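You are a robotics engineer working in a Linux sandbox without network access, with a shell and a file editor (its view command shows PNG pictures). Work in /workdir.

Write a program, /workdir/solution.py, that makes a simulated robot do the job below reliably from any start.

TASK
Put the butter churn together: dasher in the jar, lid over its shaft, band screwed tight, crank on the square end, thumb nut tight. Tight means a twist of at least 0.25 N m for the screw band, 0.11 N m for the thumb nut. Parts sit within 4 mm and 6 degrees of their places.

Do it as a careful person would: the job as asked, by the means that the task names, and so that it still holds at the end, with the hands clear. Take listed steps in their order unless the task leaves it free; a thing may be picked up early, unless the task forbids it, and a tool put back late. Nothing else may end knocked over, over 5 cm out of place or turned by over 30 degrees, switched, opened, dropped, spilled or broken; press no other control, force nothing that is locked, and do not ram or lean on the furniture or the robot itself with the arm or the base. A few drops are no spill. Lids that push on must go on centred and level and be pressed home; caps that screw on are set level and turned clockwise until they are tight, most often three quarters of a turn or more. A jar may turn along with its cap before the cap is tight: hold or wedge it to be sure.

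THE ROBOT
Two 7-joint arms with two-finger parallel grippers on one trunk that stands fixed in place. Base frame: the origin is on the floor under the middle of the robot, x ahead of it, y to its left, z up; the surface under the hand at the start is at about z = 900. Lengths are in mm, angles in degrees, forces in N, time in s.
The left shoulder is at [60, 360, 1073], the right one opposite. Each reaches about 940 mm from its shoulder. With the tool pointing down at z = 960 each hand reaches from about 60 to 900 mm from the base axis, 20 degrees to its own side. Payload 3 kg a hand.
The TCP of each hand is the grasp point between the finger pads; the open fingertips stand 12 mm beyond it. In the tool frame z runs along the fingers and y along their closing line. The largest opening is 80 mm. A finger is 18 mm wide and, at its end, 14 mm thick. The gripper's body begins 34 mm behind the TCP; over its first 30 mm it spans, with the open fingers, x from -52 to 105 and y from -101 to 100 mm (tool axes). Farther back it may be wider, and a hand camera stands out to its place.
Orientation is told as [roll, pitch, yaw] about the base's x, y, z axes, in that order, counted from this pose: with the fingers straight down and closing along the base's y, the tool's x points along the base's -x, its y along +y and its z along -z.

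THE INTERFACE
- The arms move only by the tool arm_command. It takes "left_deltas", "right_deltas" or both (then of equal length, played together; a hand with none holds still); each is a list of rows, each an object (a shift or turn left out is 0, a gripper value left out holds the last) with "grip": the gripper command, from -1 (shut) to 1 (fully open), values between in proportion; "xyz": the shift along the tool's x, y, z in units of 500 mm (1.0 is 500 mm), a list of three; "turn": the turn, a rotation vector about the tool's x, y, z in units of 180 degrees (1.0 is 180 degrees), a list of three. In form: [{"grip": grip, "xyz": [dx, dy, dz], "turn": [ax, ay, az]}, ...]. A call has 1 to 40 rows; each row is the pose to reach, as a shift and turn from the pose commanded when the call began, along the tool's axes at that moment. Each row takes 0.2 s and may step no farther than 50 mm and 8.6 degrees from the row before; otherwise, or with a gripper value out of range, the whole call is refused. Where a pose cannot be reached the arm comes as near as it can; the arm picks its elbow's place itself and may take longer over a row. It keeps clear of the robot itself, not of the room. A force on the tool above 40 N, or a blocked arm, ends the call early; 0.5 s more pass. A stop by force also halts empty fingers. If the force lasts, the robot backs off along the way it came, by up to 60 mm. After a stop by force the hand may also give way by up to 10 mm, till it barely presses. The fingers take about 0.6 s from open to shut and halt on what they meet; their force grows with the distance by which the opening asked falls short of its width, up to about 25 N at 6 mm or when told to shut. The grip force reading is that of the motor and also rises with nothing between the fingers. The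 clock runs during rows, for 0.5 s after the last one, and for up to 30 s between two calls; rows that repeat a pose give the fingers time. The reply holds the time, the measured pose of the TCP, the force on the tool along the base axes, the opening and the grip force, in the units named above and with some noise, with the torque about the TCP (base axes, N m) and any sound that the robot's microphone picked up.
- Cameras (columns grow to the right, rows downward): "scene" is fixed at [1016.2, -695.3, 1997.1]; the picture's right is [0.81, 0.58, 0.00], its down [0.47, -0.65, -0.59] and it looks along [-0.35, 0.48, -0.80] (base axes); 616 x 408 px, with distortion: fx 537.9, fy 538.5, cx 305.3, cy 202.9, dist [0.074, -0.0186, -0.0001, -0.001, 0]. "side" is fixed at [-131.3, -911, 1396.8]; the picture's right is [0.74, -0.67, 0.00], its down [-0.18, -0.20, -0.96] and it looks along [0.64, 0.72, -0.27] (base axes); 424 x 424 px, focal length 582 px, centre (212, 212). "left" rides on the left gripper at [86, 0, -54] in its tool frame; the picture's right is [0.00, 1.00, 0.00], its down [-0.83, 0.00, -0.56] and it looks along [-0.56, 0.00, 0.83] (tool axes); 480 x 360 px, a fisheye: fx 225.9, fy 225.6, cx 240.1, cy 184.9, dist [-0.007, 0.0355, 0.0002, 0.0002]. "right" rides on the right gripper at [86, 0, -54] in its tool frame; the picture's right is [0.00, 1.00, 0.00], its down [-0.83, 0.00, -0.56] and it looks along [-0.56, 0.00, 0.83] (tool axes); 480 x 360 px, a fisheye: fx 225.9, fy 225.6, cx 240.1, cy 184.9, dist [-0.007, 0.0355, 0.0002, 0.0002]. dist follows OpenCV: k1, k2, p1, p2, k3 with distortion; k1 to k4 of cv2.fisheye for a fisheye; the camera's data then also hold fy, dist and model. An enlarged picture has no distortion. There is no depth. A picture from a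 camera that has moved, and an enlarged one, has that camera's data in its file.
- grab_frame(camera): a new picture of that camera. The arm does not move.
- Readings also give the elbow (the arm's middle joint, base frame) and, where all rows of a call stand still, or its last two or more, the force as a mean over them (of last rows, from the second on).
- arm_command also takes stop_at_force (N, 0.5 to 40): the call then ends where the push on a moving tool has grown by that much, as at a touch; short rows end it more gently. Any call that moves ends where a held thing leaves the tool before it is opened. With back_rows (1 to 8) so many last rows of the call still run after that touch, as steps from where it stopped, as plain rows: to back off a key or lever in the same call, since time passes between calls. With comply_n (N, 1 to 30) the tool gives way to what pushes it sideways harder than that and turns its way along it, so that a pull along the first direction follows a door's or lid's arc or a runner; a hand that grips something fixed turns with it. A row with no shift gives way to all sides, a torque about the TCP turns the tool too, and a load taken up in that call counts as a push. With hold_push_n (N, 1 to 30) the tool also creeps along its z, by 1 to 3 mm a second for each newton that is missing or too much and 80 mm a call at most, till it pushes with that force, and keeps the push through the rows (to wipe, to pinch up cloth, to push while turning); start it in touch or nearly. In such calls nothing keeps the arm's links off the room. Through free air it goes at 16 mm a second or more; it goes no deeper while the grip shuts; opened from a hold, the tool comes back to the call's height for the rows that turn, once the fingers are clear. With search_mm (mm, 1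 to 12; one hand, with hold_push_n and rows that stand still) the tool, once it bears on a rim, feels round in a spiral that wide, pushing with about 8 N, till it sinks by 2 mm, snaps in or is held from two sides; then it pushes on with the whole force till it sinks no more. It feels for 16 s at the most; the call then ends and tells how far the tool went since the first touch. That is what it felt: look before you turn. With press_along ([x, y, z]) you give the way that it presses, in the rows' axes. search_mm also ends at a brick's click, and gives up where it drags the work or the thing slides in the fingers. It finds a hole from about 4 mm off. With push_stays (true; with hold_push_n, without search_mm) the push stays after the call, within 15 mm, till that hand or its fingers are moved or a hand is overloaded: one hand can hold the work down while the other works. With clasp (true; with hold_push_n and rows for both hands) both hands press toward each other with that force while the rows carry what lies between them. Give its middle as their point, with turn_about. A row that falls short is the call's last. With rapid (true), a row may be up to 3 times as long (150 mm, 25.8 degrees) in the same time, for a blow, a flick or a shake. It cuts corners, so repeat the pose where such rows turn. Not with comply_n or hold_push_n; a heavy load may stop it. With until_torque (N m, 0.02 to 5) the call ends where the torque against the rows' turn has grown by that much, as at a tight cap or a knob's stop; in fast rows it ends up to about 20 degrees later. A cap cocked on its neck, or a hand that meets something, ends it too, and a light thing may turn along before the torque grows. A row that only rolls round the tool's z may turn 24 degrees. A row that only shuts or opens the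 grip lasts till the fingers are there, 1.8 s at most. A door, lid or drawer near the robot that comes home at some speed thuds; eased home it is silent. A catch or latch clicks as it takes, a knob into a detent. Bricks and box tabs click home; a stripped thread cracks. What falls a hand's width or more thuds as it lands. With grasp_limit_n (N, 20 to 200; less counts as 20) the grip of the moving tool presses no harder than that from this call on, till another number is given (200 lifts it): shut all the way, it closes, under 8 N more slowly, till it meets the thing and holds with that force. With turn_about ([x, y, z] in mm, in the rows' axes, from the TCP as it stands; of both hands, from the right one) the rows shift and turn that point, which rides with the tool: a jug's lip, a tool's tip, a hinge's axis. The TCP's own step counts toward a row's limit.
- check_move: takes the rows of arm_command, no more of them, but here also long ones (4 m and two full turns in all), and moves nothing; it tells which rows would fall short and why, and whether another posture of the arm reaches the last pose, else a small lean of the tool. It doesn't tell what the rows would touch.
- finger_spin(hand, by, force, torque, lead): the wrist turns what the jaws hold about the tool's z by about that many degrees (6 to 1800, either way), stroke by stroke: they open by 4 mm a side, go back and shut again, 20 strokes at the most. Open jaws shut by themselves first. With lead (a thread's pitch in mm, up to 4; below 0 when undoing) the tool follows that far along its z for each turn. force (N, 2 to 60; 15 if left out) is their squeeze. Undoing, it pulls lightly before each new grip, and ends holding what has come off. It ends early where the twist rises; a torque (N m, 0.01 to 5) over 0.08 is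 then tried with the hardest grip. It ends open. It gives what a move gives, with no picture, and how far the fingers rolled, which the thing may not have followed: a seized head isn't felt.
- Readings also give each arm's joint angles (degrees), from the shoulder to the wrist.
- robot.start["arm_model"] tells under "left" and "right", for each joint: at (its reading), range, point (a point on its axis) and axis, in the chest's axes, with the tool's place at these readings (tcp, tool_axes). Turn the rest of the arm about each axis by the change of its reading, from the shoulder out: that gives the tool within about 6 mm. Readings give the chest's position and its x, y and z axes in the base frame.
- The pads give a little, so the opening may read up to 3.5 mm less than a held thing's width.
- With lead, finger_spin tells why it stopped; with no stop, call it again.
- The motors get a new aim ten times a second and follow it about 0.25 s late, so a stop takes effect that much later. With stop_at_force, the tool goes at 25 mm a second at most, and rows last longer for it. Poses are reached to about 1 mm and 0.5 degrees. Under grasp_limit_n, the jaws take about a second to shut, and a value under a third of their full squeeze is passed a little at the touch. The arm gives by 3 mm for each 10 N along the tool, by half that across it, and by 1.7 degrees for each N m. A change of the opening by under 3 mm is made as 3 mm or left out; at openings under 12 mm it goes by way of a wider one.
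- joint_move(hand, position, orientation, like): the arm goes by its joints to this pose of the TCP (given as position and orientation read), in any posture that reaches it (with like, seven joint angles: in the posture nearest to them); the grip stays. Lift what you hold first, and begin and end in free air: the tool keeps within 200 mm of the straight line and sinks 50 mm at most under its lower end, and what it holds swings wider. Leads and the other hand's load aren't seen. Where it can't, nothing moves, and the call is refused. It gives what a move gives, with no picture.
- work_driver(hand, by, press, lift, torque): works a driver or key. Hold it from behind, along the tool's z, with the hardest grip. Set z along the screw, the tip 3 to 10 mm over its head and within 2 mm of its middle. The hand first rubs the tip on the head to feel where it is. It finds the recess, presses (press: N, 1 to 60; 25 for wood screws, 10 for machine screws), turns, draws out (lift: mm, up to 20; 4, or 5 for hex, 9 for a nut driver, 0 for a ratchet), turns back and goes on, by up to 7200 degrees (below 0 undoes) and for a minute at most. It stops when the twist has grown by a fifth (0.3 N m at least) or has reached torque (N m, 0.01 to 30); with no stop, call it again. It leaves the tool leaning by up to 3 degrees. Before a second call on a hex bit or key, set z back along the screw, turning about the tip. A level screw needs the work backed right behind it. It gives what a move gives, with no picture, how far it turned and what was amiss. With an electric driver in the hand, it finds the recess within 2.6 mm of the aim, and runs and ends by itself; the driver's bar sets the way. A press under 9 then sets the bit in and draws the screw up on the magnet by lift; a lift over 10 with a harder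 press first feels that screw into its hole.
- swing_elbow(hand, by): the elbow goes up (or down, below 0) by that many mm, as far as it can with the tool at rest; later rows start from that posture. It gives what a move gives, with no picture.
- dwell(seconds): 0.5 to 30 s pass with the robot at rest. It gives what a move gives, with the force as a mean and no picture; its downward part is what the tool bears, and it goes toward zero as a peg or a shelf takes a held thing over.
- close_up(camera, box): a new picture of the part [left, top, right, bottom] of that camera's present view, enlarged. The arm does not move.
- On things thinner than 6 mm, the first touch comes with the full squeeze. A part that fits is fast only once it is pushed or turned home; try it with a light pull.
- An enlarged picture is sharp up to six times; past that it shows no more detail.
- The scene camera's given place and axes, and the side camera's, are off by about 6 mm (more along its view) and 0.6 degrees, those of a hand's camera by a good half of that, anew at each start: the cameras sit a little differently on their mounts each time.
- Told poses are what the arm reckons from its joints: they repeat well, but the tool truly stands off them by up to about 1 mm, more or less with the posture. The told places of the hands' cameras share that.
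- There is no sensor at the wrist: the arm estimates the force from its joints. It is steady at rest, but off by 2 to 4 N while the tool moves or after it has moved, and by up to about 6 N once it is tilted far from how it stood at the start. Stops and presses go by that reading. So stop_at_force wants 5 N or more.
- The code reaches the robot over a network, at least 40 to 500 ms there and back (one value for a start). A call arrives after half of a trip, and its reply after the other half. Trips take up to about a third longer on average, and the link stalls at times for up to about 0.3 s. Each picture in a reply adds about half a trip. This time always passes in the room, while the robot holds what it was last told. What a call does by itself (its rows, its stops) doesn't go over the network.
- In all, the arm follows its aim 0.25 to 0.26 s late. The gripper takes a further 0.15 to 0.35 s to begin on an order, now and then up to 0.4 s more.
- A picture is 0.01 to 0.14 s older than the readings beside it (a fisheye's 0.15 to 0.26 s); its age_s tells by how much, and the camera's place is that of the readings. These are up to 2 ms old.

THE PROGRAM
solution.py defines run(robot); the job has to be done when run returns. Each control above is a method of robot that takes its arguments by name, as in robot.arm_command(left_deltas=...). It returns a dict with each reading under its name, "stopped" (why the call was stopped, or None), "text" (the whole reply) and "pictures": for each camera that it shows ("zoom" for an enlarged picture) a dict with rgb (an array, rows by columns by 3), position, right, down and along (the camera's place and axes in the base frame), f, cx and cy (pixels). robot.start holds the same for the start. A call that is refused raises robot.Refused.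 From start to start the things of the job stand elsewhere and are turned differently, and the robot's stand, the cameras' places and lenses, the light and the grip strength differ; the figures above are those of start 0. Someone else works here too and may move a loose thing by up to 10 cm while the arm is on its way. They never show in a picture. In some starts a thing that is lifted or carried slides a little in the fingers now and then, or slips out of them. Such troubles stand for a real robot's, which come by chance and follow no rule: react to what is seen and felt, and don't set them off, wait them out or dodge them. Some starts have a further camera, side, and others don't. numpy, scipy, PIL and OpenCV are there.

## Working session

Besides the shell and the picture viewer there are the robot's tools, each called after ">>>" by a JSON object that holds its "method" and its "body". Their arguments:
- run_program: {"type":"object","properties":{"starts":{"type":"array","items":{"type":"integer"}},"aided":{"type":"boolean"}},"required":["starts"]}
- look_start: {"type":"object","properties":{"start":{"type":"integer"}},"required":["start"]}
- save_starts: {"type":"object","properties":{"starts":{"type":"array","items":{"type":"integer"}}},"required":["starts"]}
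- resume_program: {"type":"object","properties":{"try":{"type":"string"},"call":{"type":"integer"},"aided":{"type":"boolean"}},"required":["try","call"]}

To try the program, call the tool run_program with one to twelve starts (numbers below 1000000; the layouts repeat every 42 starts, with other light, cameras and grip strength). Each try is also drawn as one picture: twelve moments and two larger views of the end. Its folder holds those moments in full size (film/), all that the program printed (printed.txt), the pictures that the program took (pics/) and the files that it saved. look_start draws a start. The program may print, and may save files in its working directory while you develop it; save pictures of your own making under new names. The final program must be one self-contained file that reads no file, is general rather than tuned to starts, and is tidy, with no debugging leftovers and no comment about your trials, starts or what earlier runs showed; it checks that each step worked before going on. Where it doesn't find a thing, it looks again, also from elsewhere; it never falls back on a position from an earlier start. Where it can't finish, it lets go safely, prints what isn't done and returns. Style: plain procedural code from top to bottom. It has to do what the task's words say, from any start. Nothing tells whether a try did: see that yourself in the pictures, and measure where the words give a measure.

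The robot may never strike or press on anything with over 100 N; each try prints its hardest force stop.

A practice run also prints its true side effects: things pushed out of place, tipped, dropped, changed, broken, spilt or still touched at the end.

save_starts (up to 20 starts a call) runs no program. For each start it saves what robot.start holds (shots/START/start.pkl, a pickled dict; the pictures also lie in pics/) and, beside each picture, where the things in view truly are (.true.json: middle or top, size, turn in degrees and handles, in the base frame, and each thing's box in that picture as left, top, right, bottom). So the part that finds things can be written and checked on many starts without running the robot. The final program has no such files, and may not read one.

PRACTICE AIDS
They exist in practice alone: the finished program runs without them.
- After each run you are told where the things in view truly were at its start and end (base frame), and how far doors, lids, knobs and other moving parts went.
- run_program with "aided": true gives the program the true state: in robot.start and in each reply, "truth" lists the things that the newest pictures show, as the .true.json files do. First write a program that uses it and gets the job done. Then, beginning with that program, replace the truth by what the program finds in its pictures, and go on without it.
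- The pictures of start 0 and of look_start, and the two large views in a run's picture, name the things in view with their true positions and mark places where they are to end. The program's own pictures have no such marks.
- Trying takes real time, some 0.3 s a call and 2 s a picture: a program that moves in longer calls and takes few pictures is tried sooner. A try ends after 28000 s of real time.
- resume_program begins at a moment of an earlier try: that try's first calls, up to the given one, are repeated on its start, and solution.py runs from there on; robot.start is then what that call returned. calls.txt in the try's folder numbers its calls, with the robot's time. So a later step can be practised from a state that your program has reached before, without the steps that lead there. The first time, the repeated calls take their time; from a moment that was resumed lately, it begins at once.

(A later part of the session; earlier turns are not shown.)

```bash
cd /workdir/dev; cat plan.py
```

```text
# ---------------------------------------------------------------- planning

PARKED = {'left': np.array([380.0, 500, 1230, -45, 0, 0]), 'right': np.array([380.0, -500, 1230, 45, 0, 0])}
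EASY_POSTURE = [-24.0, -40.0, 0.0, 130.0, 0.0, 90.0, -69.0]
LEANS = (0, -15, -30, -42, -50, 15, 30, 45)
CRUISE = 265.0
SHORT_STROKE = {'band': 12, 'nut': 45}

# Where a part is gripped: the middle of the pads in the part's frame, and the part's width there.
GRIPS = {'dasher': [(0, 0, 165, 10)], 'lid': [(0, 0, 27, 21.8)], 'band': [(0, 0, 11, 67.4)],
         'crank': [(0, 0, 9, 20), (56, 0, 29, 17)], 'nut': [(0, 0, 9, 20.5)]}
FALLEN_GRIPS = {'dasher': (0, 0, 140, 10), 'lid': (0, 0, 5.4, 61.6), 'band': (0, 0, 8, 67.4), 'crank': (56, 0, 27, 17), 'nut': (0, 0, 8.5, 20.5)}

# Where a part goes: the part that guides it, and over that one's foot the heights at which it enters and is seated.
SEATS = {'dasher': ('jar', 150, 6.7), 'lid': ('dasher', 197.5, 137.9), 'band': ('lid', 59.6, -2.8),
         'crank': ('dasher', 197.5, 172.6), 'nut': ('dasher', 197.5, 192.5)}


def opening_for(width):
    return min(80.0, width + 22)


def obstacles(without=(), extra=np.zeros((0, 3))):
    """A search tree of all that stands on the counter, but for the parts named."""
    parts = [apply(P, surface(SHAPES[name], 6)) for name, P in STATE['parts'].items() if name not in without]
    return cKDTree(np.vstack([STATE['clutter'], extra] + parts))


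def placed(stances, points):
    T = pose_of(stances)
    return points @ T[..., :3, :3].swapaxes(-1, -2) + T[..., None, :3, 3]


def room(tree, points, enough=30.0):
    """For each row of points, the least distance from an obstacle."""
    low = points[..., 2] < tree.maxes[2] + enough
    distance = np.full(low.shape, float(enough))
    distance[low] = tree.query(points[low], distance_upper_bound=enough)[0]
    return distance.min(tuple(range(1, low.ndim)), initial=enough)


def arm_room(tree, hand, q):
    """For each route of joint angles, how far the forearm, its bulge at the wrist and the wrist stay from the obstacles."""
    R, p, joints, axes = links(hand, q.reshape(-1, 7))
    forearm = joints[:, 3:4] + np.linspace(0.3, 1, 8)[:, None] * (joints[:, 4:5] - joints[:, 3:4])
    points = np.concatenate([forearm, forearm[:, 4:] + 75 * axes[:, 5:6], (p - 250 * R[:, :, 2])[:, None]], 1)
    return room(tree, points.reshape(len(q), -1, 3), 90) - 60


def between(a, b, count):
    """Evenly spaced steps from each row of a to that of b, without a itself."""
    return a[:, None] + np.linspace(0, 1, count + 1)[1:, None] * (b - a)[:, None]


def strain(clearance, ease):
    """What speaks against a way of moving: little room, or little ease in the joints."""
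    cost = 300 / np.clip(clearance, 1, 30) + 100 / np.clip(ease, 1, 25) - 14
    return np.where((clearance < 2) | (ease < 2), np.inf, cost)


def tried(stances):
    """What speaks against stances like those with which a step has failed."""
    return sum(40 * (abs(stances - other)[:, :5] < [25, 25, 25, 15, 10]).all(1) for other in STATE['failed'])


def cheapest(cost, count):
    order = np.argsort(cost, kind='stable')[:count]
    return order[np.isfinite(cost[order])]


def grip_pose(centre, yaw, lean, ground):
    """The tool pose with the middle of the pads at centre, or as much higher as keeps the fingertips off the ground."""
    a = np.radians(abs(lean))
    z = max(centre[2], ground + 2.5 + 9 * (np.cos(a) + np.sin(a)) - 1.2 * np.sin(2 * a))
    return pose_of([centre[0], centre[1], z, yaw, lean, 0]) @ pose([0, 0, -3])


def wrist_from_shoulder(hand, stances):
    return placed(stances, np.array([[0, 0, -207.0]]))[:, 0] - shoulder(hand)


def lifted(hand, stances, z):
    """The stances raised to at least z, and drawn toward the shoulder as far as it takes to keep the arm bent."""
    stances = np.c_[stances[:, :2], np.maximum(stances[:, 2], z), stances[:, 3:]]
    wrist = wrist_from_shoulder(hand, stances)
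    excess = np.linalg.norm(wrist[:, :2], axis=1) - np.sqrt(np.maximum(775 ** 2 - wrist[:, 2] ** 2, 0))
    stances[:, :2] -= unit(wrist[:, :2]) * np.maximum(excess, 0)[:, None]
    return stances


def from_park(hand, corners):
    """The joint angles at the corners of routes that begin at the parking place, and the ease of each route."""
    routes = np.stack([np.tile(PARKED[hand], (len(corners[0]), 1))] + corners, 1)
    q, ease = follow(hand, STATE['postures'][hand], routes)
    return q, ease[:, -1]


def holds_on(name, grip):
    """The tool poses in which the fingers could close on a part at this grip without the hand touching the counter."""
    P, body = STATE['parts'][name], hand_points()
    if 20 < tilt_of(P) < 160:
        yaws = np.degrees(np.arctan2(P[1, 2], P[0, 2])) + np.array([0, 180])
    elif name == 'crank' and grip[0] == 0:
        yaws = yaw_of(P) + np.array([-10, 0, 10, 170, 180, 190])
    else:
        yaws = range(0, 360, 10)
    holds = [grip_pose(apply(P, grip[:3]), yaw, lean, STATE['floor']) for yaw in yaws for lean in LEANS]
    return np.array([T for T in holds if apply(T, body)[:, 2].min() > STATE['floor'] + 5])


def ways_to_take(name, grip, hand):
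    """The easiest few ways at each lean in which this hand can take a part.

    Each has its cost, the stances at which the approach begins and ends, and the joint angles on the way out.
    """
    centre, own = apply(STATE['parts'][name], grip[:3]), apply(STATE['parts'][name], surface(SHAPES[name], 6))
    tree, points = obstacles([name], own[np.linalg.norm(own - centre, axis=1) > 45]), hand_points(opening_for(grip[3]))
    hold = stance_of(hand, holds_on(name, grip))
    hold = hold[np.linalg.norm(wrist_from_shoulder(hand, hold), axis=1) < 812]
    hold = hold[room(tree, placed(hold, points)) > 2] if len(hold) else hold
    if not len(hold):
        return []
    slant = np.concatenate([np.where(hold[:, 4] > 1, a, -a) for a in (0, 35, 65)])
    hold = np.tile(hold, (3, 1))
    start = hold - 110 * np.c_[pose_of(np.c_[hold[:, :4], slant, 0 * slant])[:, :3, 2], np.zeros((len(hold), 3))]
    high = lifted(hand, start, STATE['floor'] + CRUISE)
    q, ease = from_park(hand, [high, start, hold])
    clearance = arm_room(tree, hand, q) * (ease > 2)
    for share in (0.35, 1):
        eyes = placed(hold + share * (start - hold), STATE['cameras'][hand][None, :3, 3])[:, 0]
        clearance = np.minimum(clearance, 2 * room(tree, between(eyes, np.tile(centre, (len(eyes), 1)), 20)[:, :-3]) - 8)
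    for k in np.flatnonzero(clearance > 2):
        path = np.concatenate([between(start[[k]], hold[[k]], 5), between(high[[k]], start[[k]], 5)], 1)
        clearance[k] = min(clearance[k], room(tree, placed(path, points))[0])
    cost = 0.03 * abs(slant) + 0.1 * abs(hold[:, 4]) + 50 * np.maximum(0.6 - unit(eyes - centre)[:, 2], 0) + strain(clearance, ease) + tried(hold)
    return [{'hand': hand, 'grip': grip, 'cost': cost[k], 'start': start[k], 'hold': hold[k], 'q': q[k, 1]}
            for lean in LEANS for k in cheapest(np.where(abs(hold[:, 4] - lean) < 1, cost, np.inf), 6)]


def look_pose(T):
    """The tool pose drawn back from T, so that the camera sees what lies under the held part."""
    return pose(T[:3, 3] - 45 * unit(T[:3, 0] * [1, 1, 0]) + [0, 0, 20], T[:3, :3])


def plan_carry(name, choices, entry, leans):
    """Of these pairs of a way to take a part and a goal, the easiest, or None.

    The part comes down to its goal from entry above it, with the tool's lean in the range given.
    """
    plans, tree, beside = [], obstacles([name]), obstacles([name, 'dasher'])
    for hand in HANDS:
        options = [dict(way, goal=goal, seat=stance_of(hand, goal @ inv(STATE['parts'][name]) @ pose_of(way['hold'])))
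                   for way, goal in choices if way['hand'] == hand]
        options = [option for option in options if leans[0] <= option['seat'][4] <= leans[1]]
        if not options:
            continue
        cost, start, hold, seat, q = (np.array([option[key] for option in options]) for key in ('cost', 'start', 'hold', 'seat', 'q'))
        over = seat + [0, 0, entry + 10, 0, 0, 0]
        look = stance_of(hand, np.array([look_pose(T) for T in pose_of(over)]))
        high = lifted(hand, start, np.maximum(look[:, 2], STATE['floor'] + CRUISE))
        near = lifted(hand, look, high[:, 2])
        q, ease = follow(hand, q, np.stack([start, high, near, look, over, seat], 1))
        cost = cost + 0.01 * abs(seat[:, 3] - hold[:, 3]) + 0.002 * np.linalg.norm(near[:, :2] - high[:, :2], axis=1)
        for k in cheapest(cost + strain(30, ease[:, -1]), 60):
            load = apply(inv(pose_of(hold[k])) @ STATE['parts'][name], surface(SHAPES[name]))
            legs = (hold, start, 4), (start, high, 4), (high, near, 12), (near, look, 2)
            trip = np.concatenate([between(a[[k]], b[[k]], count) for a, b, count in legs], 1)
            clearance = min(room(tree, placed(trip, np.vstack([load, hand_points(options[k]['grip'][3])])))[0],
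                            room(beside, placed(between(over[[k]], seat[[k]], 4), hand_points()))[0], arm_room(tree, hand, q[[k]])[0])
            plans.append(dict(options[k], cost=cost[k] + strain(clearance, ease[k, -1]), high=high[k], near=near[k], dbg=(clearance, ease[k, -1])))
    return min((plan for plan in plans if np.isfinite(plan['cost'])), key=lambda plan: plan['cost'], default=None)


def plan_fitting(name, ways):
    """A way to bring a part straight to its seat on the churn, or None."""
    guide, entry, seat = SEATS[name]
    goals = [raised(STATE['parts'][guide], seat) @ pose(R=spin('z', a)) for a in range(0, 360, 90 if name == 'crank' else 20)]
    choices = [(way, goal) for way in ways if way['grip'] == GRIPS[name][0] for goal in goals]
    return plan_carry(name, choices, entry - seat, (-52, -40 if name == 'band' else 32))


def free_spots(name, hands):
    """Places on the counter with room for a part and a hand, which these hands reach well; best first."""
    spots = cell_points(0, 6)[ndimage.distance_transform_edt(STATE['counter'])[::6, ::6] * CELL > 60]
    clearance = room(obstacles([name]), spots[:, None] + np.arange(10, 200, 30)[:, None] * [0, 0, 1], 140)
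    cost = np.where(clearance > 75, 140 - clearance, np.inf) + 0.1 * np.linalg.norm(spots - STATE['parts'][name][:3, 3], axis=1)
    cost += sum(np.maximum(np.linalg.norm(spots[:, :2] - shoulder(hand)[:2], axis=1) - 700, 0) for hand in hands)
    chosen = []
    for k in cheapest(cost, len(cost)):
        if all(np.linalg.norm(spots[k] - other) > 70 for other in chosen):
            chosen.append(spots[k])
    return chosen


def plan_relay(name, ways):
    """A way to set a part down upright at a place from where it can well be fitted, or None."""
    worker = min(HANDS, key=lambda hand: np.linalg.norm(STATE['parts']['jar'][:3, 3] - shoulder(hand)))
    where, plans = STATE['parts'][name], []
    for spot in free_spots(name, {worker, min(ways, key=lambda way: way['cost'])['hand']})[:4]:
        turns = (0, 60, 120, 180, 240, 300) if name == 'crank' else range(0, 360, 30)
        plan = plan_carry(name, [(way, pose(spot, spin('z', bearing(worker, spot) + a))) for way in ways for a in turns], 30, (-52, 32))
        if plan:
            STATE['parts'][name] = plan['goal']
            onward = plan_fitting(name, ways_to_take(name, GRIPS[name][0], worker))
            STATE['parts'][name] = where
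            plans += [dict(plan, cost=plan['cost'] + onward['cost'] + 10, relay=True)] if onward else []
            if onward and onward['cost'] < 25:
                break
    return min(plans, key=lambda plan: plan['cost'], default=None)


def most_upright(name, way):
    """Of the poses in which a part taken this way can be set down over the origin, the one that stands best."""
    G, body, fingers = inv(pose_of(way['hold'])) @ STATE['parts'][name], hand_points(), hand_points(opening_for(way['grip'][3]))
    goals = []
    for lean in range(-60, 61, 2):
        goal = laid(name, (pose_of([0, 0, 0, way['hold'][3], lean, 0]) @ G)[:3, :3], (0, 0))
        goal = raised(goal, max(STATE['floor'] + 1 - apply(goal @ inv(G), fingers)[:, 2].min(), 0))
        if apply(goal, surface(SHAPES[name], 3))[:, 2].min() < STATE['floor'] + 6 < apply(goal @ inv(G), body)[:, 2].min():
            goals.append(goal)
    return min(goals, key=lambda T: abs(tilt_of(T) - STATE.get('want', 0)), default=None)  # dev
    return min(goals, key=tilt_of, default=None)


def plan_righting(name):
    """A way to set a fallen part down again as nearly upright as one turn of the hand gets it, or None."""
    ways = [(way, most_upright(name, way)) for hand in HANDS for way in ways_to_take(name, FALLEN_GRIPS[name], hand)]
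    ways = [(dict(way, cost=way['cost'] + 2 * abs(tilt_of(goal) - STATE.get('want', 0))), goal) for way, goal in ways if goal is not None]
    choices = [(way, pose(spot * [1, 1, 0], spin('z', a)) @ goal) for spot in free_spots(name, HANDS)[:4] for way, goal in ways for a in range(0, 360, 45)]
    plan = plan_carry(name, choices, 30, (-61, 61))
    return plan and dict(plan, relay=True)


def plan_errand(name):
    """The easiest way to get a part nearer to its seat: straight there, or by way of a better stand on the counter."""
    if tilt_of(STATE['parts'][name]) > 20 or STATE.get('want'):
        return plan_righting(name)
    ways = [way for grip in GRIPS[name] for hand in HANDS for way in ways_to_take(name, grip, hand)]
    plans = [plan_fitting(name, ways)]
    if ways and not (plans[0] and plans[0]['cost'] < 35):
        plans.append(plan_relay(name, ways))
    return min(filter(None, plans), key=lambda plan: plan['cost'], default=None)


def stroke_pose(name, yaw, lean):
    """The tool pose in which the band or the nut is gripped on the churn."""
    foot = STATE['parts'][name][:3, 3]
    return grip_pose(foot + [0, 0, 16 if name == 'band' else 0], yaw, lean, foot[2] - 0.7)


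def plan_arcs(name, hand, lean):
    """The arcs over which a hand can turn the band or the nut at this lean, each with its first yaw and its span.

    At the band, spans near a multiple of 90 degrees are left out: the dasher's square end would not show such a turn.
    """
    yaws = np.round(stance_of(hand, stroke_pose(name, 0, 0))[3], -1) + np.arange(-520, 370, 10)
    grips = np.array([np.r_[stroke_pose(name, yaw, lean)[:3, 3], yaw, lean, 0] for yaw in yaws])
    first = np.flatnonzero(abs(stance_of(hand, pose_of(grips))[:, 3] - yaws) < 1)
    steps = first[:, None] - np.arange(17)
    tree = obstacles(['jar'] + list(STATE['fitted']))
    clearance = np.minimum.accumulate(room(tree, placed(grips, hand_points(opening_for(GRIPS[name][0][3]))))[steps], 1)
    over = grips[first] + [0, 0, 70, 0, 0, 0]
    high = lifted(hand, over, STATE['floor'] + CRUISE)
    routes = np.concatenate([np.stack([np.tile(PARKED[hand], (len(first), 1)), high, over], 1), grips[steps]], 1)
    ease = follow(hand, STATE['postures'][hand], routes)[1][:, 2:]
    cost = strain(clearance, ease) + 3000 / (10 * np.arange(17) + 1)
    cost[:, [0, 1, 2, 3] + [7, 8, 9, 10, 11, 15, 16] * (name == 'band')] = np.inf
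    return [{'hand': hand, 'lean': lean, 'yaw': yaws[k], 'span': 10 * row.argmin(), 'cost': row.min(), 'high': high[n]}
            for n, (k, row) in enumerate(zip(first, cost)) if np.isfinite(row.min())]


def hold_pose(name, azimuth, lean):
    """The tool pose in which the second hand, coming from this azimuth, steadies the work.

    For the nut it grips the crank's knob. For the band the side of one finger lies on the dasher's tip.
    """
    yaw = azimuth + 180 * (lean > 0)
    if name == 'nut':
        return pose_of(np.r_[STATE['parts']['crank'][:3, 3] + spin('z', azimuth) @ [56, 0, 29], yaw, lean, 0]) @ pose([0, 0, -3])
    return pose_of(np.r_[STATE['parts']['dasher'][:3, 3] + [0, 0, 197.5], yaw, lean, 0]) @ pose([-9 * np.sign(lean), -7, -5])


def plan_holds(name, hand):
    """The ways in which a hand can steady the work from its own side."""
    leans = (75, 62) if name == 'nut' else (82, -82)
    choices = [(azimuth * (1 if hand == 'left' else -1), lean) for azimuth in range(30, 180, 10) for lean in leans]
    hold, start = (stance_of(hand, np.array([hold_pose(name, *choice) @ pose([0, 0, -back]) for choice in choices])) for back in (0, 85))
    high = lifted(hand, start, STATE['floor'] + CRUISE + 60)
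    q, ease = from_park(hand, [high, start, hold])
    tree = obstacles(['jar'] + STATE['fitted'])
    path = np.concatenate([between(high, start, 4), between(start, hold, 3)], 1)
    cost = strain(np.minimum(room(tree, placed(path, hand_points(48))), arm_room(tree, hand, q)), ease)
    cost += tried(hold)
    return [{'hand': hand, 'azimuth': azimuth, 'lean': lean, 'hold': hold[k], 'high': high[k],
             'cost': cost[k] + 0.05 * abs(abs(azimuth) - 110) + 3 * leans.index(lean)}
            for k, (azimuth, lean) in enumerate(choices) if np.isfinite(cost[k])]


def hands_apart(name, lean, hold_lean, yaws):
    """How near the turning hand comes to the steadying one at these yaws, counted from the latter's azimuth."""
    helper = cKDTree(apply(hold_pose(name, 0, hold_lean), hand_points(48 if name == 'nut' else 1)))
    return min(helper.query(apply(stroke_pose(name, yaw, lean), hand_points(opening_for(GRIPS[name][0][3]))))[0].min() for yaw in yaws)


def plan_turning(name):
    """The easiest pair of an arc for turning the band or the nut and a hold for the other hand, or None.

    At the band the turning hand leans, so that the dasher's shaft passes its palm. While the other hand is there too,
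    the two have to stand side by side: the strokes are then short, and begin at the hold's azimuth plus its lead.
    """
    leans, leads = ((-42, -50), range(180, 201, 5)) if name == 'band' else ((0, 10, 18, 26), range(3, 44, 5))
    pairs, apart = [], {}
    for hand, helper in (HANDS, HANDS[::-1]):
        holds = [dict(hold, lead=lead) for hold in plan_holds(name, helper) for lead in leads]
        for arc in [arc for lean in leans for arc in plan_arcs(name, hand, lean)]:
            for hold in holds:
                key = (arc['lean'], hold['lean'], (hold['lead'], hold['lead'] - SHORT_STROKE[name]))
                if (arc['yaw'] - hold['azimuth'] - hold['lead']) % 360 <= arc['span'] - SHORT_STROKE[name]:
                    apart[key] = apart.get(key) or hands_apart(name, *key)
                    pairs.append((arc['cost'] + 0.25 * abs(arc['lean']) + hold['cost'] + 200 / apart[key], arc, hold))
    return min(pairs, key=lambda pair: pair[0])[1:] if pairs else None
```

```bash
cd /workdir/dev; sed -n 1,300p job.py
```

```text
# ---------------------------------------------------------------- finding and measuring the parts

# Where the left hand looks the counter over from, as x, y, yaw and lean; the right hand mirrors it.
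SURVEY = [(480, 160, 0, 0), (450, 380, 0, 0), (660, 380, 0, 0), (660, 160, 0, 0),
          (700, 330, -110, -15), (760, 340, -175, -30), (790, 135, -190, -30), (590, 170, -190, -30)]

# The least edge score at which a part counts as found from afar.
FOUND = {'jar': 0.3, 'dasher': 0.42, 'lid': 0.5, 'band': 0.5, 'crank': 0.45, 'nut': 0.4}

# What is looked at to aim a part, in the frame of the part that guides it.
SHAFT = TIP + [('round', 0, 0, 5.05, 148, 172.2, 'ts')]
SIGHTS = {'dasher': SHAPES['jar'], 'lid': SHAFT, 'band': SHAPES['lid'],
          'crank': TIP + [('round', 0, 0, 5.05, 170, 172.2, 't')], 'nut': TIP[:2] + [('round', 0, 0, 10, 180, 187, 't')]}

# A part that stops less than this far over its seat has nothing else to rest on.
SLACK = {'dasher': 10, 'lid': 2.8, 'band': 3, 'crank': 4, 'nut': 3}


# How else than upright a part can come to rest: its turn about its own axis, and its tilt.
RESTS = {'dasher': [(45, 97)], 'lid': [(0, 127), (0, 180)], 'band': [(0, 90), (0, 180)],
         'crank': [(90, 90), (-90, 90)], 'nut': [(0, 90), (0, 180)]}


class Setback(Exception):
    """A step did not go as meant."""


def go(hand, targets, opening=None, **options):
    if not move(hand, targets, opening, **options):
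        raise Setback('the %s hand did not get there (%s)' % (hand, STATE['read']['stopped'] or 'out of reach'))


def creep(hand, target):
    """Move slowly to a tool pose, stopping at a touch. A stop that does not come again was no touch."""
    for _ in range(3):
        if move(hand, target, step=5, rest=1, stop_at_force=9) or np.linalg.norm(gap(tool(hand), target)[:3]) < 2.5:
            return
    raise Setback('something is in the way of the %s hand' % hand)


def enter(hand, corners, opening=None, **options):
    """Move through corners by which the hand can back out again."""
    for corner in corners:
        go(hand, corner, opening, **options)
        STATE['trails'].setdefault(hand, []).append(corner)


def park(hand):
    """Back out the way the hand came, and bring the arm to its easy posture at the parking place."""
    move(hand, STATE['trails'].pop(hand, [])[::-1] + [pose_of(PARKED[hand])])
    if abs(reading(hand, 'joint angles') - EASY_POSTURE).max() > 20:
        act('joint_move', hand=hand, position=PARKED[hand][:3].tolist(), orientation=[0.0, 0.0, PARKED[hand][3]], like=EASY_POSTURE)
        STATE['aims'].pop(hand, None)
    STATE['postures'][hand] = reading(hand, 'joint angles')


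def move_churn(name, T):
    """Note a new pose of one of the churn's parts; the others keep to its axis."""
    for other in ['jar'] + STATE['fitted']:
        STATE['parts'][other] = pose(np.r_[T[:2, 3], STATE['parts'][other][2, 3]], STATE['parts'][other][:3, :3])
    STATE['parts'][name] = T


def churn_shape():
    """The round parts of the churn as far as it is put together, in the jar's frame."""
    pieces = {'dasher': SHAFT[:2] + SHAFT[3:], 'crank': SHAPES['crank'][:1]}
    jar = STATE['parts']['jar'][2, 3] if STATE['fitted'] else 0
    return SHAPES['jar'] + [piece for name in STATE['fitted'] for piece in raised_shape(pieces.get(name, SHAPES[name]), STATE['parts'][name][2, 3] - jar)]


def look_over_counter(height):
    """Views of the counter from both hands as they sweep over it at this height."""
    views = []
    for x, y, yaw, lean in SURVEY:
        move_hands({hand: pose_of([x, s * y, STATE['floor'] + height, s * yaw, lean, 0]) for hand, s in zip(HANDS, (1, -1))}, 40, rest=2)
        for hand in HANDS:
            if not STATE['calibrated'].get(hand):
                STATE['calibrated'][hand] = calibrate(hand) > 0.7
            views.append(hand_view(hand, act('grab_frame', camera=hand)['pictures'][hand]))
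            keep(views[-1], hand, 'survey')  # dev
    move_hands({hand: pose_of(PARKED[hand]) for hand in HANDS})
    for hand in HANDS:
        park(hand)
    return views


def survey(lost=None):
    """Find the jar, the loose parts and whatever else stands about. What is not found is looked for again from elsewhere.

    A part that was lost may have fallen over, and is examined closely.
    """
    views = []
    for height in (300, 270):
        views += look_over_counter(height)
        map_counter(views[-16:])
        before = [np.r_[STATE['parts']['jar'][:2, 3], STATE['floor']]] if STATE['parts'] else []
        found = {name: find(views, name, SHAPES[name]) for name in SEATS if name not in STATE['fitted']}
        found['jar'] = find(views, 'jar', churn_shape(), before)
        missing = [name for name, (_, score) in found.items() if score < FOUND[name]]
        note('survey', *['%s %.0f,%.0f %.2f' % (name, T[0, 3], T[1, 3], score) for name, (T, score) in found.items()])  # dev
        if not set(missing) - {lost}:
            break
    if 'jar' in missing:
        raise Setback('the jar was not found')
    last = STATE['parts'].get(lost, found.get(lost, found['jar'])[0])[:3, 3]
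    STATE['parts'] = {name: STATE['parts'][name] for name in STATE['fitted']}
    STATE['parts'].update({name: T for name, (T, _) in found.items() if name not in missing})
    move_churn('jar', found['jar'][0])
    if lost in found:
        places = sorted(covered_places(views, obstacles([lost])), key=lambda place: np.linalg.norm(place - last))
        standing = STATE['parts'].pop(lost, None)
        examine(lost, places[:4] if standing is None else [apply(standing, surface(SHAPES[lost], 3)).mean(0)] + places[:3])
    clutter = clutter_around(STATE['parts'])
    if STATE['fitted']:
        shaded = np.linalg.norm(clutter[:, :2] - STATE['parts']['jar'][:2, 3], axis=1) < 150
        clutter = clutter[~shaded | (cKDTree(STATE['clutter']).query(clutter)[0] < 12)]
    STATE['clutter'] = clutter


def look_at(hand, shape, T, border=10.0):
    return zoom(hand, apply(T, outline(shape, np.array([0.0, 200, 300]), 4)[0]), border)


def behind(view, names):
    """The view, with what these parts hide left out."""
    hoop = [('round', 29.4 * np.cos(a), 29.4 * np.sin(a), 4.7, 0, 16.3, '') for a in np.radians(range(0, 360, 10))]
    solids = dict(SHAPES, band=hoop, crank=SHAPES['crank'] + [('round', 56, 0, 9.5, 5, 43, '')])
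    return dict(view, blockers=view['blockers'] + [(solids[name], STATE['parts'][name]) for name in names])


def locate(views, shape, T, reach, turns=0, tilt=0.0):
    """Fit a shape that stands within so many mm and degrees of T. Returns its pose and how well the views bear it out."""
    poses = np.array([nudged(T, np.r_[0, 0, 0, 0, 0, a]) for a in np.arange(-turns, turns + 1, 5)])
    for grain, span in [(2, reach)] * (reach > 6) + [(1, min(reach, 6)), (0.4, 1.6)]:
        poses[:, :3, 3] = T[:3, 3]
        T = search(views, shape, poses, grid([span, span, 0], grain), grain)[0]
    T, support = fit(views, shape, T, np.array([3, 3, 1, tilt, tilt, 5 * (turns > 0)]), 1.0 if np.ptp(surface(shape)[:, 0]) < 15 else 2.0)
    if len(visible_edges(views[-1], shape, T, 1)[0]) > 40:
        support = min(support, 1.4 * fit(views[-1:], shape, T, np.array([1, 1, 1, 0, 0, 0]))[1])
    return T, support


def has_heading(name, T):
    """Whether a turn about the upright shows on a part in this pose."""
    return name in ('crank', 'dasher') or 20 < tilt_of(T) < 160


def recognise(views, name, place):
    """Of the ways in which a part can rest near place, the one that the views bear out best: its pose and support."""
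    shape, size, found = SHAPES[name], np.ptp(surface(SHAPES[name]), axis=0).max(), []
    for rest in [(0, 0)] + RESTS[name]:
        T = laid(name, spin('zy', rest), place)
        step, grain = min(800 / size, 15), 2 + (size > 50) + (size > 100)
        turns = np.arange(0, 360 if has_heading(name, T) else 1, step)
        for span in (12 + size / 4, 2 * grain):
            middle = apply(T, surface(shape, 3)).mean(0)
            T = search(views, shape, [turned(T, middle, a) for a in turns], grid([span, span, 0], grain), grain)[0]
            turns, grain = np.linspace(-step, step, 9) * has_heading(name, T), grain / 2
        found.append(locate(views, shape, T, 2))
    note('rests', name, *[x for T, support in found for x in (T, support)], STATE.get('truth', {}).get(name))  # dev
    return max(found, key=lambda f: f[1] + 0.05 * (tilt_of(f[0]) < 20))


def hover(place):
    """Bring the nearer hand high over a place, looking down at it. Returns that hand."""
    hand = min(HANDS, key=lambda hand: np.linalg.norm(place - shoulder(hand)))
    enter(hand, [pose_of(lifted(hand, np.r_[place, bearing(hand, place), -15, 0][None], STATE['floor'] + CRUISE)[0])], 80, rest=1)
    return hand


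def examine(name, places):
    """Look closely at each of these places in turn, until the part is made out at one of them."""
    for place in places:
        hand, views = hover(place), []
        over, size = tool(hand), np.ptp(surface(SHAPES[name]), axis=0).max()
        for side in (0, 100, -100):
            move(hand, over @ pose([0, side, 0]), rest=1)
            views.append(zoom(hand, place[None], 20 + 0.7 * size))
        park(hand)
        note('examine', name, place)  # dev
        T, support = recognise(views, name, place)
        if support > 0.55:
            STATE['parts'][name] = T
            return


def measure_held():
    """Find how the held part now sits in the fingers; it may have slid down or swung between the pads."""
    hand, name, G = STATE['held']
    shape, T, twist = SHAPES[name], tool(hand), name in ('crank', 'dasher')
    views = [look_at(hand, piece, T @ G, 12) for piece in ([TIP, paddle(True) + paddle(False)] if name == 'dasher' else [shape])]
    up = (T @ G)[:3, 2]
    axes = np.c_[unit(np.cross(T[:3, 1], up)), T[:3, 1], up]
    still = fit(views, shape, T @ G, np.array([0.3, 0.2, 0.3, 0.3, 0.6, 1.5 * twist]), 1.0 + twist, axes=axes)
    swings = [T @ pose([0, 0, 3], spin('y', a)) @ pose([0, 0, -3]) @ G @ pose(R=spin('z', b))
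              for a in range(-30, 31, 2) for b in ((-3, 0, 3) if name == 'crank' else [0]) if abs(a) < 9 or name != 'nut']
    slid = search(views, shape, swings, (grid([1 + 2 * twist, 0, 7], 1) - [0, 0, 6]) @ axes.T, 1)[0]
    slid = fit(views, shape, slid, np.array([0.7, 0.2, 2, 0.5, 2, 4 * twist]), axes=axes)
    note('held', name, *[(gap(T @ G, P).reshape(2, 3) @ axes).ravel().round(1) for P, _ in (still, slid)], still[1], slid[1], off(name, still[0]), off(name, slid[0]))  # dev
    STATE['parts'][name] = (slid if slid[1] > 1.06 * still[1] else still)[0]
    STATE['held'] = (hand, name, inv(T) @ STATE['parts'][name])


# ---------------------------------------------------------------- taking and placing


def grip(hand, name, width):
    if not width - 4.5 < jaws(hand, 0) < width + 2:
        raise Setback('the %s is not between the fingers as it should be' % name)
    note('grip', name, reading(hand, 'grip_width'), reading(hand, 'grip_force'))  # dev


def take(name, plan):
    """Come down on a part, aiming anew on the way, and grip it."""
    hand, P = plan['hand'], STATE['parts'][name]
    hold, start = pose_of(plan['hold']), pose_of(plan['start'])
    way_out, turns = np.r_[start[:3, 3] - hold[:3, 3], 0, 0, 0], 10 * has_heading(name, P)
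    enter(hand, [pose_of(lifted(hand, plan['start'][None], STATE['floor'] + CRUISE)[0]), start], opening_for(plan['grip'][3]), rest=1)
    views = []
    for share, reach in ((1, 12), (0.35, 3), (0, 2)):
        if share < 1:
            d = gap(STATE['parts'][name], P) * [1, 1, 0, 0, 0, 1]
            hold = nudged(turned(hold, STATE['parts'][name][:3, 3], d[5] * (name == 'crank' or tilt_of(P) > 20)), d * [1, 1, 0, 0, 0, 0])
            STATE['parts'][name] = nudged(STATE['parts'][name], d)
            creep(hand, nudged(hold, share * way_out))
        views = views[-1:] + [look_at(hand, SHAPES[name], STATE['parts'][name], reach + 8)]
        P, support = locate(views, SHAPES[name], STATE['parts'][name], reach, turns)
        note('see', name, P, support, off(name, P))  # dev
        if support < 0.45:
            raise Setback('the %s is not where it was' % name)
    STATE['trails'][hand][-1] = nudged(hold, way_out)
    STATE['errand'] = dict(plan, hold=stance_of(hand, hold))
    grip(hand, name, plan['grip'][3])
    G = inv(tool(hand)) @ P
    G[1, 3] -= apply(G, plan['grip'][:3])[1]
    STATE['held'] = (hand, name, G)


def lower(hand, seat, entry, drift=np.zeros(3)):
    """Feel down to the tool pose seat, slowly where the part enters. Returns the height over seat at which it stops.

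    The hand comes down beside seat by drift and takes that up over the last 30 mm.
    """
    height = np.inf
    for _ in range(4):
        heights = [tool(hand)[2, 3] - seat[2, 3]]
        while heights[-1] > -4:
            heights.append(heights[-1] - (5 if 12 < heights[-1] < entry - 28 else 1.6))
        rows = [nudged(seat, np.r_[drift * np.clip((z - 8) / 22, 0, 1) + [0, 0, z], 0, 0, 0]) for z in heights[1:]]
        all(send({hand: rows[k:k + 40]}, stop_at_force=6) for k in range(0, len(rows), 40))
        before, height = height, tool(hand)[2, 3] - seat[2, 3]
        note('lower', round(height, 1), reading(hand, 'force'), reading(hand, 'grip_width'))  # dev
        if reading(hand, 'grip_width') < 4:
            raise Setback('the part slipped out of the fingers')
        if height < 2 or height > before - 1:
            break
    return height


def let_go(hand, width):
    jaws(hand, opening_for(width))
    STATE['held'] = None


def set_down(hand, seat):
    """Feel the held part down onto the counter and let go."""
    go(hand, raised(seat, 22), step=15)
    lower(hand, seat, 0)
    let_go(hand, reading(hand, 'grip_width'))
    go(hand, raised(seat, 22), step=15)


def aim_at_seat(name, plan):
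    """Look at the held part and its guide from two sides and from straight above.

    Returns the part's pose on its seat and where the jar stands.
    """
    hand, (guide, entry, seat) = plan['hand'], SEATS[name]
    views, goal = [], plan['goal']
    for back, side, height in [(45, 40, entry + 30), (45, -40, entry + 30), (0, 0, entry + 10)] + [(0, 0, 20)] * (name == 'band'):
        target = goal @ inv(STATE['held'][2])
        aside = side * target[:3, 1] - back * unit(target[:3, 0] * [1, 1, 0])
        go(hand, nudged(target, np.r_[aside + [0, 0, height - seat], 0, 0, 0]), step=20, rest=1)
        STATE['trails'][hand][1:] = [raised(tool(hand), max(entry + 10 - height, 0))]
        if side >= 0:
            measure_held()
        STATE['parts'][name] = tool(hand) @ STATE['held'][2]
        views.append(behind(look_at(hand, SIGHTS[name], STATE['parts'][guide], 6 if not side else 36 if name == 'lid' else 20), [name]))
        if side < 0:
            jar, support = locate(views, churn_shape(), STATE['parts']['jar'], 12)
            note('see', 'churn', jar, support, off('jar', jar))  # dev
            if support < 0.35:
                raise Setback('the churn is not where it was')
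            move_churn('jar', jar)
        if side <= 0:
            turns = 45 * (name in ('lid', 'crank')) if side else 5 * (name == 'crank')
            T, support = locate(views, SIGHTS[name], STATE['parts'][guide], 1 if not side else 6 if name == 'lid' else 4, turns)
            if name == 'nut':
```

```bash
cd /workdir/dev; sed -n 301,600p job.py
```

```text
                T = search(views, TIP[:2], T, grid([1.3, 1.3, 0.7], 0.3), 0.3)[0]
                T, support = fit(views, TIP[:2], T, np.array([1, 1, 0.5, 0, 0, 0]), 0.5, step=0.4)
            note('see', guide, T, support, off(guide, T))  # dev
            if support < 0.45:
                raise Setback('the %s is not where it was' % guide)
            move_churn(guide, T)
            twist = (yaw_of(T) - yaw_of(goal) + 45) % 90 - 45 if name == 'crank' else 0
            goal = pose(raised(T, seat)[:3, 3], spin('z', twist) @ goal[:3, :3])
    return goal, jar


def check_seat(name, hand, over):
    """See from the tool pose over, and from further back, whether a part sits on its seat, at its height and level."""
    guide, _, height = SEATS[name]
    expected, views = STATE['parts'][name], []
    shape = SHAFT if name == 'dasher' else SHAPES[name]
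    for T in (over, look_pose(over)):
        move(hand, T, step=20, rest=1)
        views.append(behind(look_at(hand, shape, expected, 50 if name == 'crank' else 10), STATE['fitted']))
    T, support = locate(views, shape, expected, 4, {'dasher': 45, 'crank': 180}.get(name, 0), 0 if name in ('dasher', 'nut') else 4)
    over_seat = T[2, 3] - STATE['parts'][guide][2, 3] - height
    note('seated', name, T, support, 'over %.1f' % over_seat, off(name, T))  # dev
    if support < 0.48 or over_seat > SLACK[name] or tilt_of(T) > (11 if name == 'crank' else 5):
        raise Setback('the %s does not sit right' % name)
    STATE['fitted'].append(name)
    move_churn(name, T if name == 'crank' else pose(T[:3, 3], spin('z', yaw_of(T))))


def fit_on(name, plan):
    """Bring the held part down onto its seat on the churn and let go.

    The camera is least sure along its line of sight, so further attempts aim a little short or long.
    """
    hand, (guide, entry, height) = plan['hand'], SEATS[name]
    for beyond in (0, 1, -1, 2, -2):
        goal, jar = aim_at_seat(name, plan)
        drift = np.clip(goal[:3, 3] - jar[:3, 3], -3, 3) * [1, 1, 0] * (name == 'lid')
        seat = goal @ inv(STATE['held'][2])
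        seat = nudged(seat, np.r_[beyond * unit(seat[:3, 0] * [1, 1, 0]) - drift, 0, 0, 0])
        if lower(hand, seat, entry - height, drift) < SLACK[name]:
            break
        go(hand, pose(np.r_[tool(hand)[:2, 3], seat[2, 3] + entry - height + 12], seat[:3, :3]), step=10)
    else:
        raise Setback('the %s does not go down onto its seat' % name)
    STATE['parts'][name] = tool(hand) @ STATE['held'][2]
    let_go(hand, plan['grip'][3])
    over = raised(tool(hand), 40 if name in ('dasher', 'crank', 'nut') else entry - height + 10)
    STATE['trails'][hand][1:] = [over]
    check_seat(name, hand, over)


def carry(name, plan):
    """Carry the held part to where the plan takes it, and leave it there."""
    hand, high, near = plan['hand'], pose_of(plan['high']), pose_of(plan['near'])
    go(hand, STATE['trails'][hand][-1], step=30)
    STATE['trails'][hand] = [high]
    go(hand, [high, near], step=30)
    STATE['trails'][hand] = [near]
    if plan.get('relay'):
        if name == 'dasher':
            measure_held()
        set_down(hand, plan['goal'] @ inv(STATE['held'][2]))
        STATE['parts'][name] = plan['goal']
    else:
        fit_on(name, plan)
    park(hand)


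def put_back():
    """Return the held part to where it was taken from."""
    plan = STATE['errand']
    hand, way = plan['hand'], [pose_of(plan['high']), pose_of(plan['start'])]
    go(hand, STATE['trails'][hand][::-1] + way[:1], step=30)
    STATE['trails'][hand] = way[:1]
    enter(hand, way[1:], step=30)
    set_down(hand, pose_of(plan['hold']))


def run_errand(name):
    """Take a loose part and fit it, or stand it where it can better be taken from."""
    if name not in STATE['parts']:
        raise Setback('the %s was not found' % name)
    plan = plan_errand(name)
    if not plan:
        raise Setback('there is no clear way to take the %s' % name)
    note('PLAN', name, plan['hand'], 'relay' * ('relay' in plan), round(plan['cost']), plan['hold'][:5].round(), plan['seat'][:5].round(), np.round(plan['dbg']))  # dev
    STATE['failed'].append(plan['hold'])
    fallen = tilt_of(STATE['parts'][name]) > 20
    fallen |= bool(STATE.get('want'))  # dev
    take(name, plan)
    carry(name, plan)
    STATE['failed'].pop()
    if fallen:
        examine(name, [apply(STATE['parts'].pop(name), surface(SHAPES[name], 3)).mean(0)])


# ---------------------------------------------------------------- screwing tight


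def stroke(name, arc, yaw, span, push=0):
    """Grip the band or the nut at this yaw, turn it clockwise, let go and swing back. Returns the twist at the end of the turn.

    During the turn the hand aims push mm too low, and so presses lightly on the thread.
    """
    hand, width, first = arc['hand'], GRIPS[name][0][3], stroke_pose(name, yaw, arc['lean'])
    STATE['trails'][hand][-1] = raised(first, 70)
    go(hand, first, step=10)
    grip(hand, name, width)
    centre = STATE['parts'][name][:3, 3]
    rows = [turned(first, centre, -a, -push) for a in np.linspace(0, span, max(int(span / 7.9) + 2, 9))]
    whole = send({hand: rows + [raised(rows[-1], push)] * (push > 0)})
    twist = reading(hand, 'moment')[2]
    note('stroke', round(span), whole, gap(first, tool(hand))[[0, 1, 2, 5]], reading(hand, 'force'), twist, rel(name), reading(hand, 'grip_width'), reading(HANDS[hand == 'left'], 'force'))  # dev
    jaws(hand, min(80, width + 13))
    twist -= reading(hand, 'moment')[2]
    note('open', reading(hand, 'moment')[2], twist)  # dev
    done = gap(tool(hand), first)[5]
    if not send({hand: [turned(first, centre, -a) for a in np.linspace(done, 0, int(abs(done) / 7.9) + 2)] + [first]}) or not whole:
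        raise Setback('something is in the way of the %s hand' % hand)
    return twist


def follow_churn(hand, name, *earlier):
    """Measure the band or the nut anew, as the churn creeps while it is worked on. Returns the view."""
    view = look_at(hand, SHAPES[name] + raised_shape(TIP, -131) * (name == 'band'), STATE['parts'][name], 10 if name == 'band' else 60)
    T, support = locate([behind(v, ['lid', 'dasher'] * (name == 'band')) for v in earlier + (view,)], SHAPES[name], STATE['parts'][name], 5)
    note('follow', name, T, support)  # dev
    if support < 0.4:
        raise Setback('the %s is not where it was' % name)
    move_churn(name, T)
    return view


def square_turn(hand):
    """By how many degrees the dasher's square end has turned clockwise since the last look."""
    before = yaw_of(STATE['parts']['dasher'])
    STATE['parts']['dasher'] = locate([follow_churn(hand, 'band')], SIGHTS['crank'], STATE['parts']['dasher'], 2, 45)[0]
    note('pointer', STATE['parts']['dasher'], off('dasher', STATE['parts']['dasher']))  # dev
    return (before - yaw_of(STATE['parts']['dasher']) + 15) % 90 - 15


def crank_turn(hand):
    """By how many degrees the crank has turned clockwise since the last look. The hand rises, so as not to hide it."""
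    before, low = yaw_of(STATE['parts']['crank']), look_at(hand, SHAPES['nut'], STATE['parts']['nut'])
    move(hand, raised(commanded(hand), 70), step=25, rest=1)
    view = behind(follow_churn(hand, 'nut', low), ['nut'])
    STATE['parts']['crank'], support = locate([view], SHAPES['crank'], STATE['parts']['crank'], 1, 180, 3)
    note('pointer', STATE['parts']['crank'], support, off('crank', STATE['parts']['crank']))  # dev
    if support < 0.5:
        raise Setback('the crank is not where it was')
    return (before - yaw_of(STATE['parts']['crank']) + 30) % 360 - 30


def come_to_turn(name):
    """Bring one hand down around the band or the nut. Returns its arc and the hold for the other hand."""
    pair = plan_turning(name)
    if not pair:
        raise Setback('there is no room to turn the %s' % name)
    arc, hand = pair[0], pair[0]['hand']
    STATE['failed'].append(pair[1]['hold'])
    note('PLAN turn', name, arc['hand'], arc['lean'], arc['yaw'], arc['span'], pair[1]['azimuth'], pair[1]['lean'], pair[1]['lead'])  # dev
    enter(hand, [pose_of(arc['high']), raised(stroke_pose(name, arc['yaw'], arc['lean']), 70)], opening_for(GRIPS[name][0][3]))
    for height in (25, 0):
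        follow_churn(hand, name)
        creep(hand, raised(stroke_pose(name, arc['yaw'], arc['lean']), height))
    return pair


def tighten_band():
    """Run the band down until the jar turns along, and tighten it while the other hand wedges the jar.

    The dasher stands in the jar: its square end shows when the jar turns, and a push on its tip holds the jar down.
    """
    arc, hold = come_to_turn('band')
    hand, helper, yaw = arc['hand'], hold['hand'], hold['azimuth'] + hold['lead']
    turns = [0 * square_turn(hand)]
    while min(turns[-2:]) < 15 or STATE['parts']['band'][2, 3] > STATE['parts']['lid'][2, 3] - 6:
        if len(turns) * arc['span'] > 1200:
            raise Setback('the band does not run down')
        stroke('band', arc, arc['yaw'], arc['span'], 2.5)
        turns.append(square_turn(hand))
    go(hand, stroke_pose('band', yaw, arc['lean']))
    over = raised(hold_pose('band', hold['azimuth'], hold['lean']), 5)
    enter(helper, [pose_of(hold['high']), over @ pose([0, 0, -85]), over], 0)
    twists = []
    while sum(twist > 0.35 for twist in twists) < 2:
        if len(twists) == 10:
            raise Setback('the band does not get tight')
        if not twists or reading(helper, 'force')[2] < 22:
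            send({helper: [commanded(helper)] * 10}, push_stays=True, hold_push_n=30, press_along=(-tool(helper)[2, :3]).tolist())
            note('press', gap(over, tool(helper))[:3], reading(helper, 'force'))  # dev
        twists.append(stroke('band', arc, yaw, SHORT_STROKE['band']))
    park(helper)
    square_turn(hand)
    park(hand)


def tighten_nut():
    """Run the nut down until the crank turns along, bring the knob round to the other hand, and tighten while that holds it."""
    arc, hold = come_to_turn('nut')
    hand, helper = arc['hand'], hold['hand']
    span, down = arc['span'], 0 * crank_turn(hand)
    for _ in range(4000 // span):
        stroke('nut', arc, arc['yaw'], span, 2.5)
        down += crank_turn(hand)
        to_go = (yaw_of(STATE['parts']['crank']) - hold['azimuth'] + 10) % 360 - 10
        if down > 60 and to_go < 10:
            break
        span = min(arc['span'], to_go) if down > 60 else span
    else:
        raise Setback('the nut does not run down')
    yaw = hold['azimuth'] + hold['lead']
    go(hand, [raised(stroke_pose('nut', yaw, arc['lean']), height) for height in (70, 0)], step=10)
    knob = hold_pose('nut', hold['azimuth'], hold['lean'])
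    enter(helper, [pose_of(hold['high']), knob @ pose([0, 0, -85])], 48)
    creep(helper, knob)
    twists = []
    while sum(twist > 0.17 for twist in twists[2:]) < 2:
        if len(twists) == 20:
            raise Setback('the nut does not get tight')
        go(helper, knob, 21)
        twists.append(stroke('nut', arc, yaw, 11 if len(twists) > 3 and len(twists) % 3 else SHORT_STROKE['nut']))
    jaws(helper, 48)
    park(helper)
    crank_turn(hand)
    park(hand)


# ---------------------------------------------------------------- the job


def recover(name):
    """After a setback: put back what is held, withdraw both hands and look the counter and the churn over again."""
    if STATE['held'] and reading(STATE['held'][0], 'grip_width') > 4:
        put_back()
    STATE['held'] = None
    for hand in HANDS:
        jaws(hand, min(80, reading(hand, 'grip_width') + 20))
    for hand in sorted(HANDS, key=lambda hand: tool(hand)[2, 2], reverse=True):
        park(hand)
    tell()  # dev
    survey(name)
    if name not in STATE['parts']:
        guide, _, height = SEATS[name]
        STATE['parts'][name] = raised(STATE['parts'][guide], height)
        hand = hover(STATE['parts']['jar'][:3, 3])
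        check_seat(name, hand, tool(hand))
        park(hand)


def assemble():
    steps = [(name, kind) for name in SEATS for kind in ['fitted'] + ['tight'] * (name in ('band', 'nut'))]
    setbacks, unsure = 0, False
    while setbacks < 6:
        left = [(name, kind) for name, kind in steps if name not in STATE[kind]]
        if not left:
            break
        name, kind = left[0]
        try:
            if unsure:
                recover(name)
                unsure = False
            elif kind == 'fitted':
                run_errand(name)
                checkpoint(name)  # dev
            else:
                (tighten_band if name == 'band' else tighten_nut)()
                STATE['tight'].append(name)
                checkpoint(name + '_tight')  # dev
        except (Setback, STATE['robot'].Refused) as why:
            note('SETBACK', why)  # dev
            if 'not found' in str(why) or unsure and 'sit right' in str(why): break  # dev
            setbacks, unsure = setbacks + 1, True
    tell()  # dev


def run(robot):
    begin(robot)
    survey()
    checkpoint('survey')  # dev
    assemble()
```

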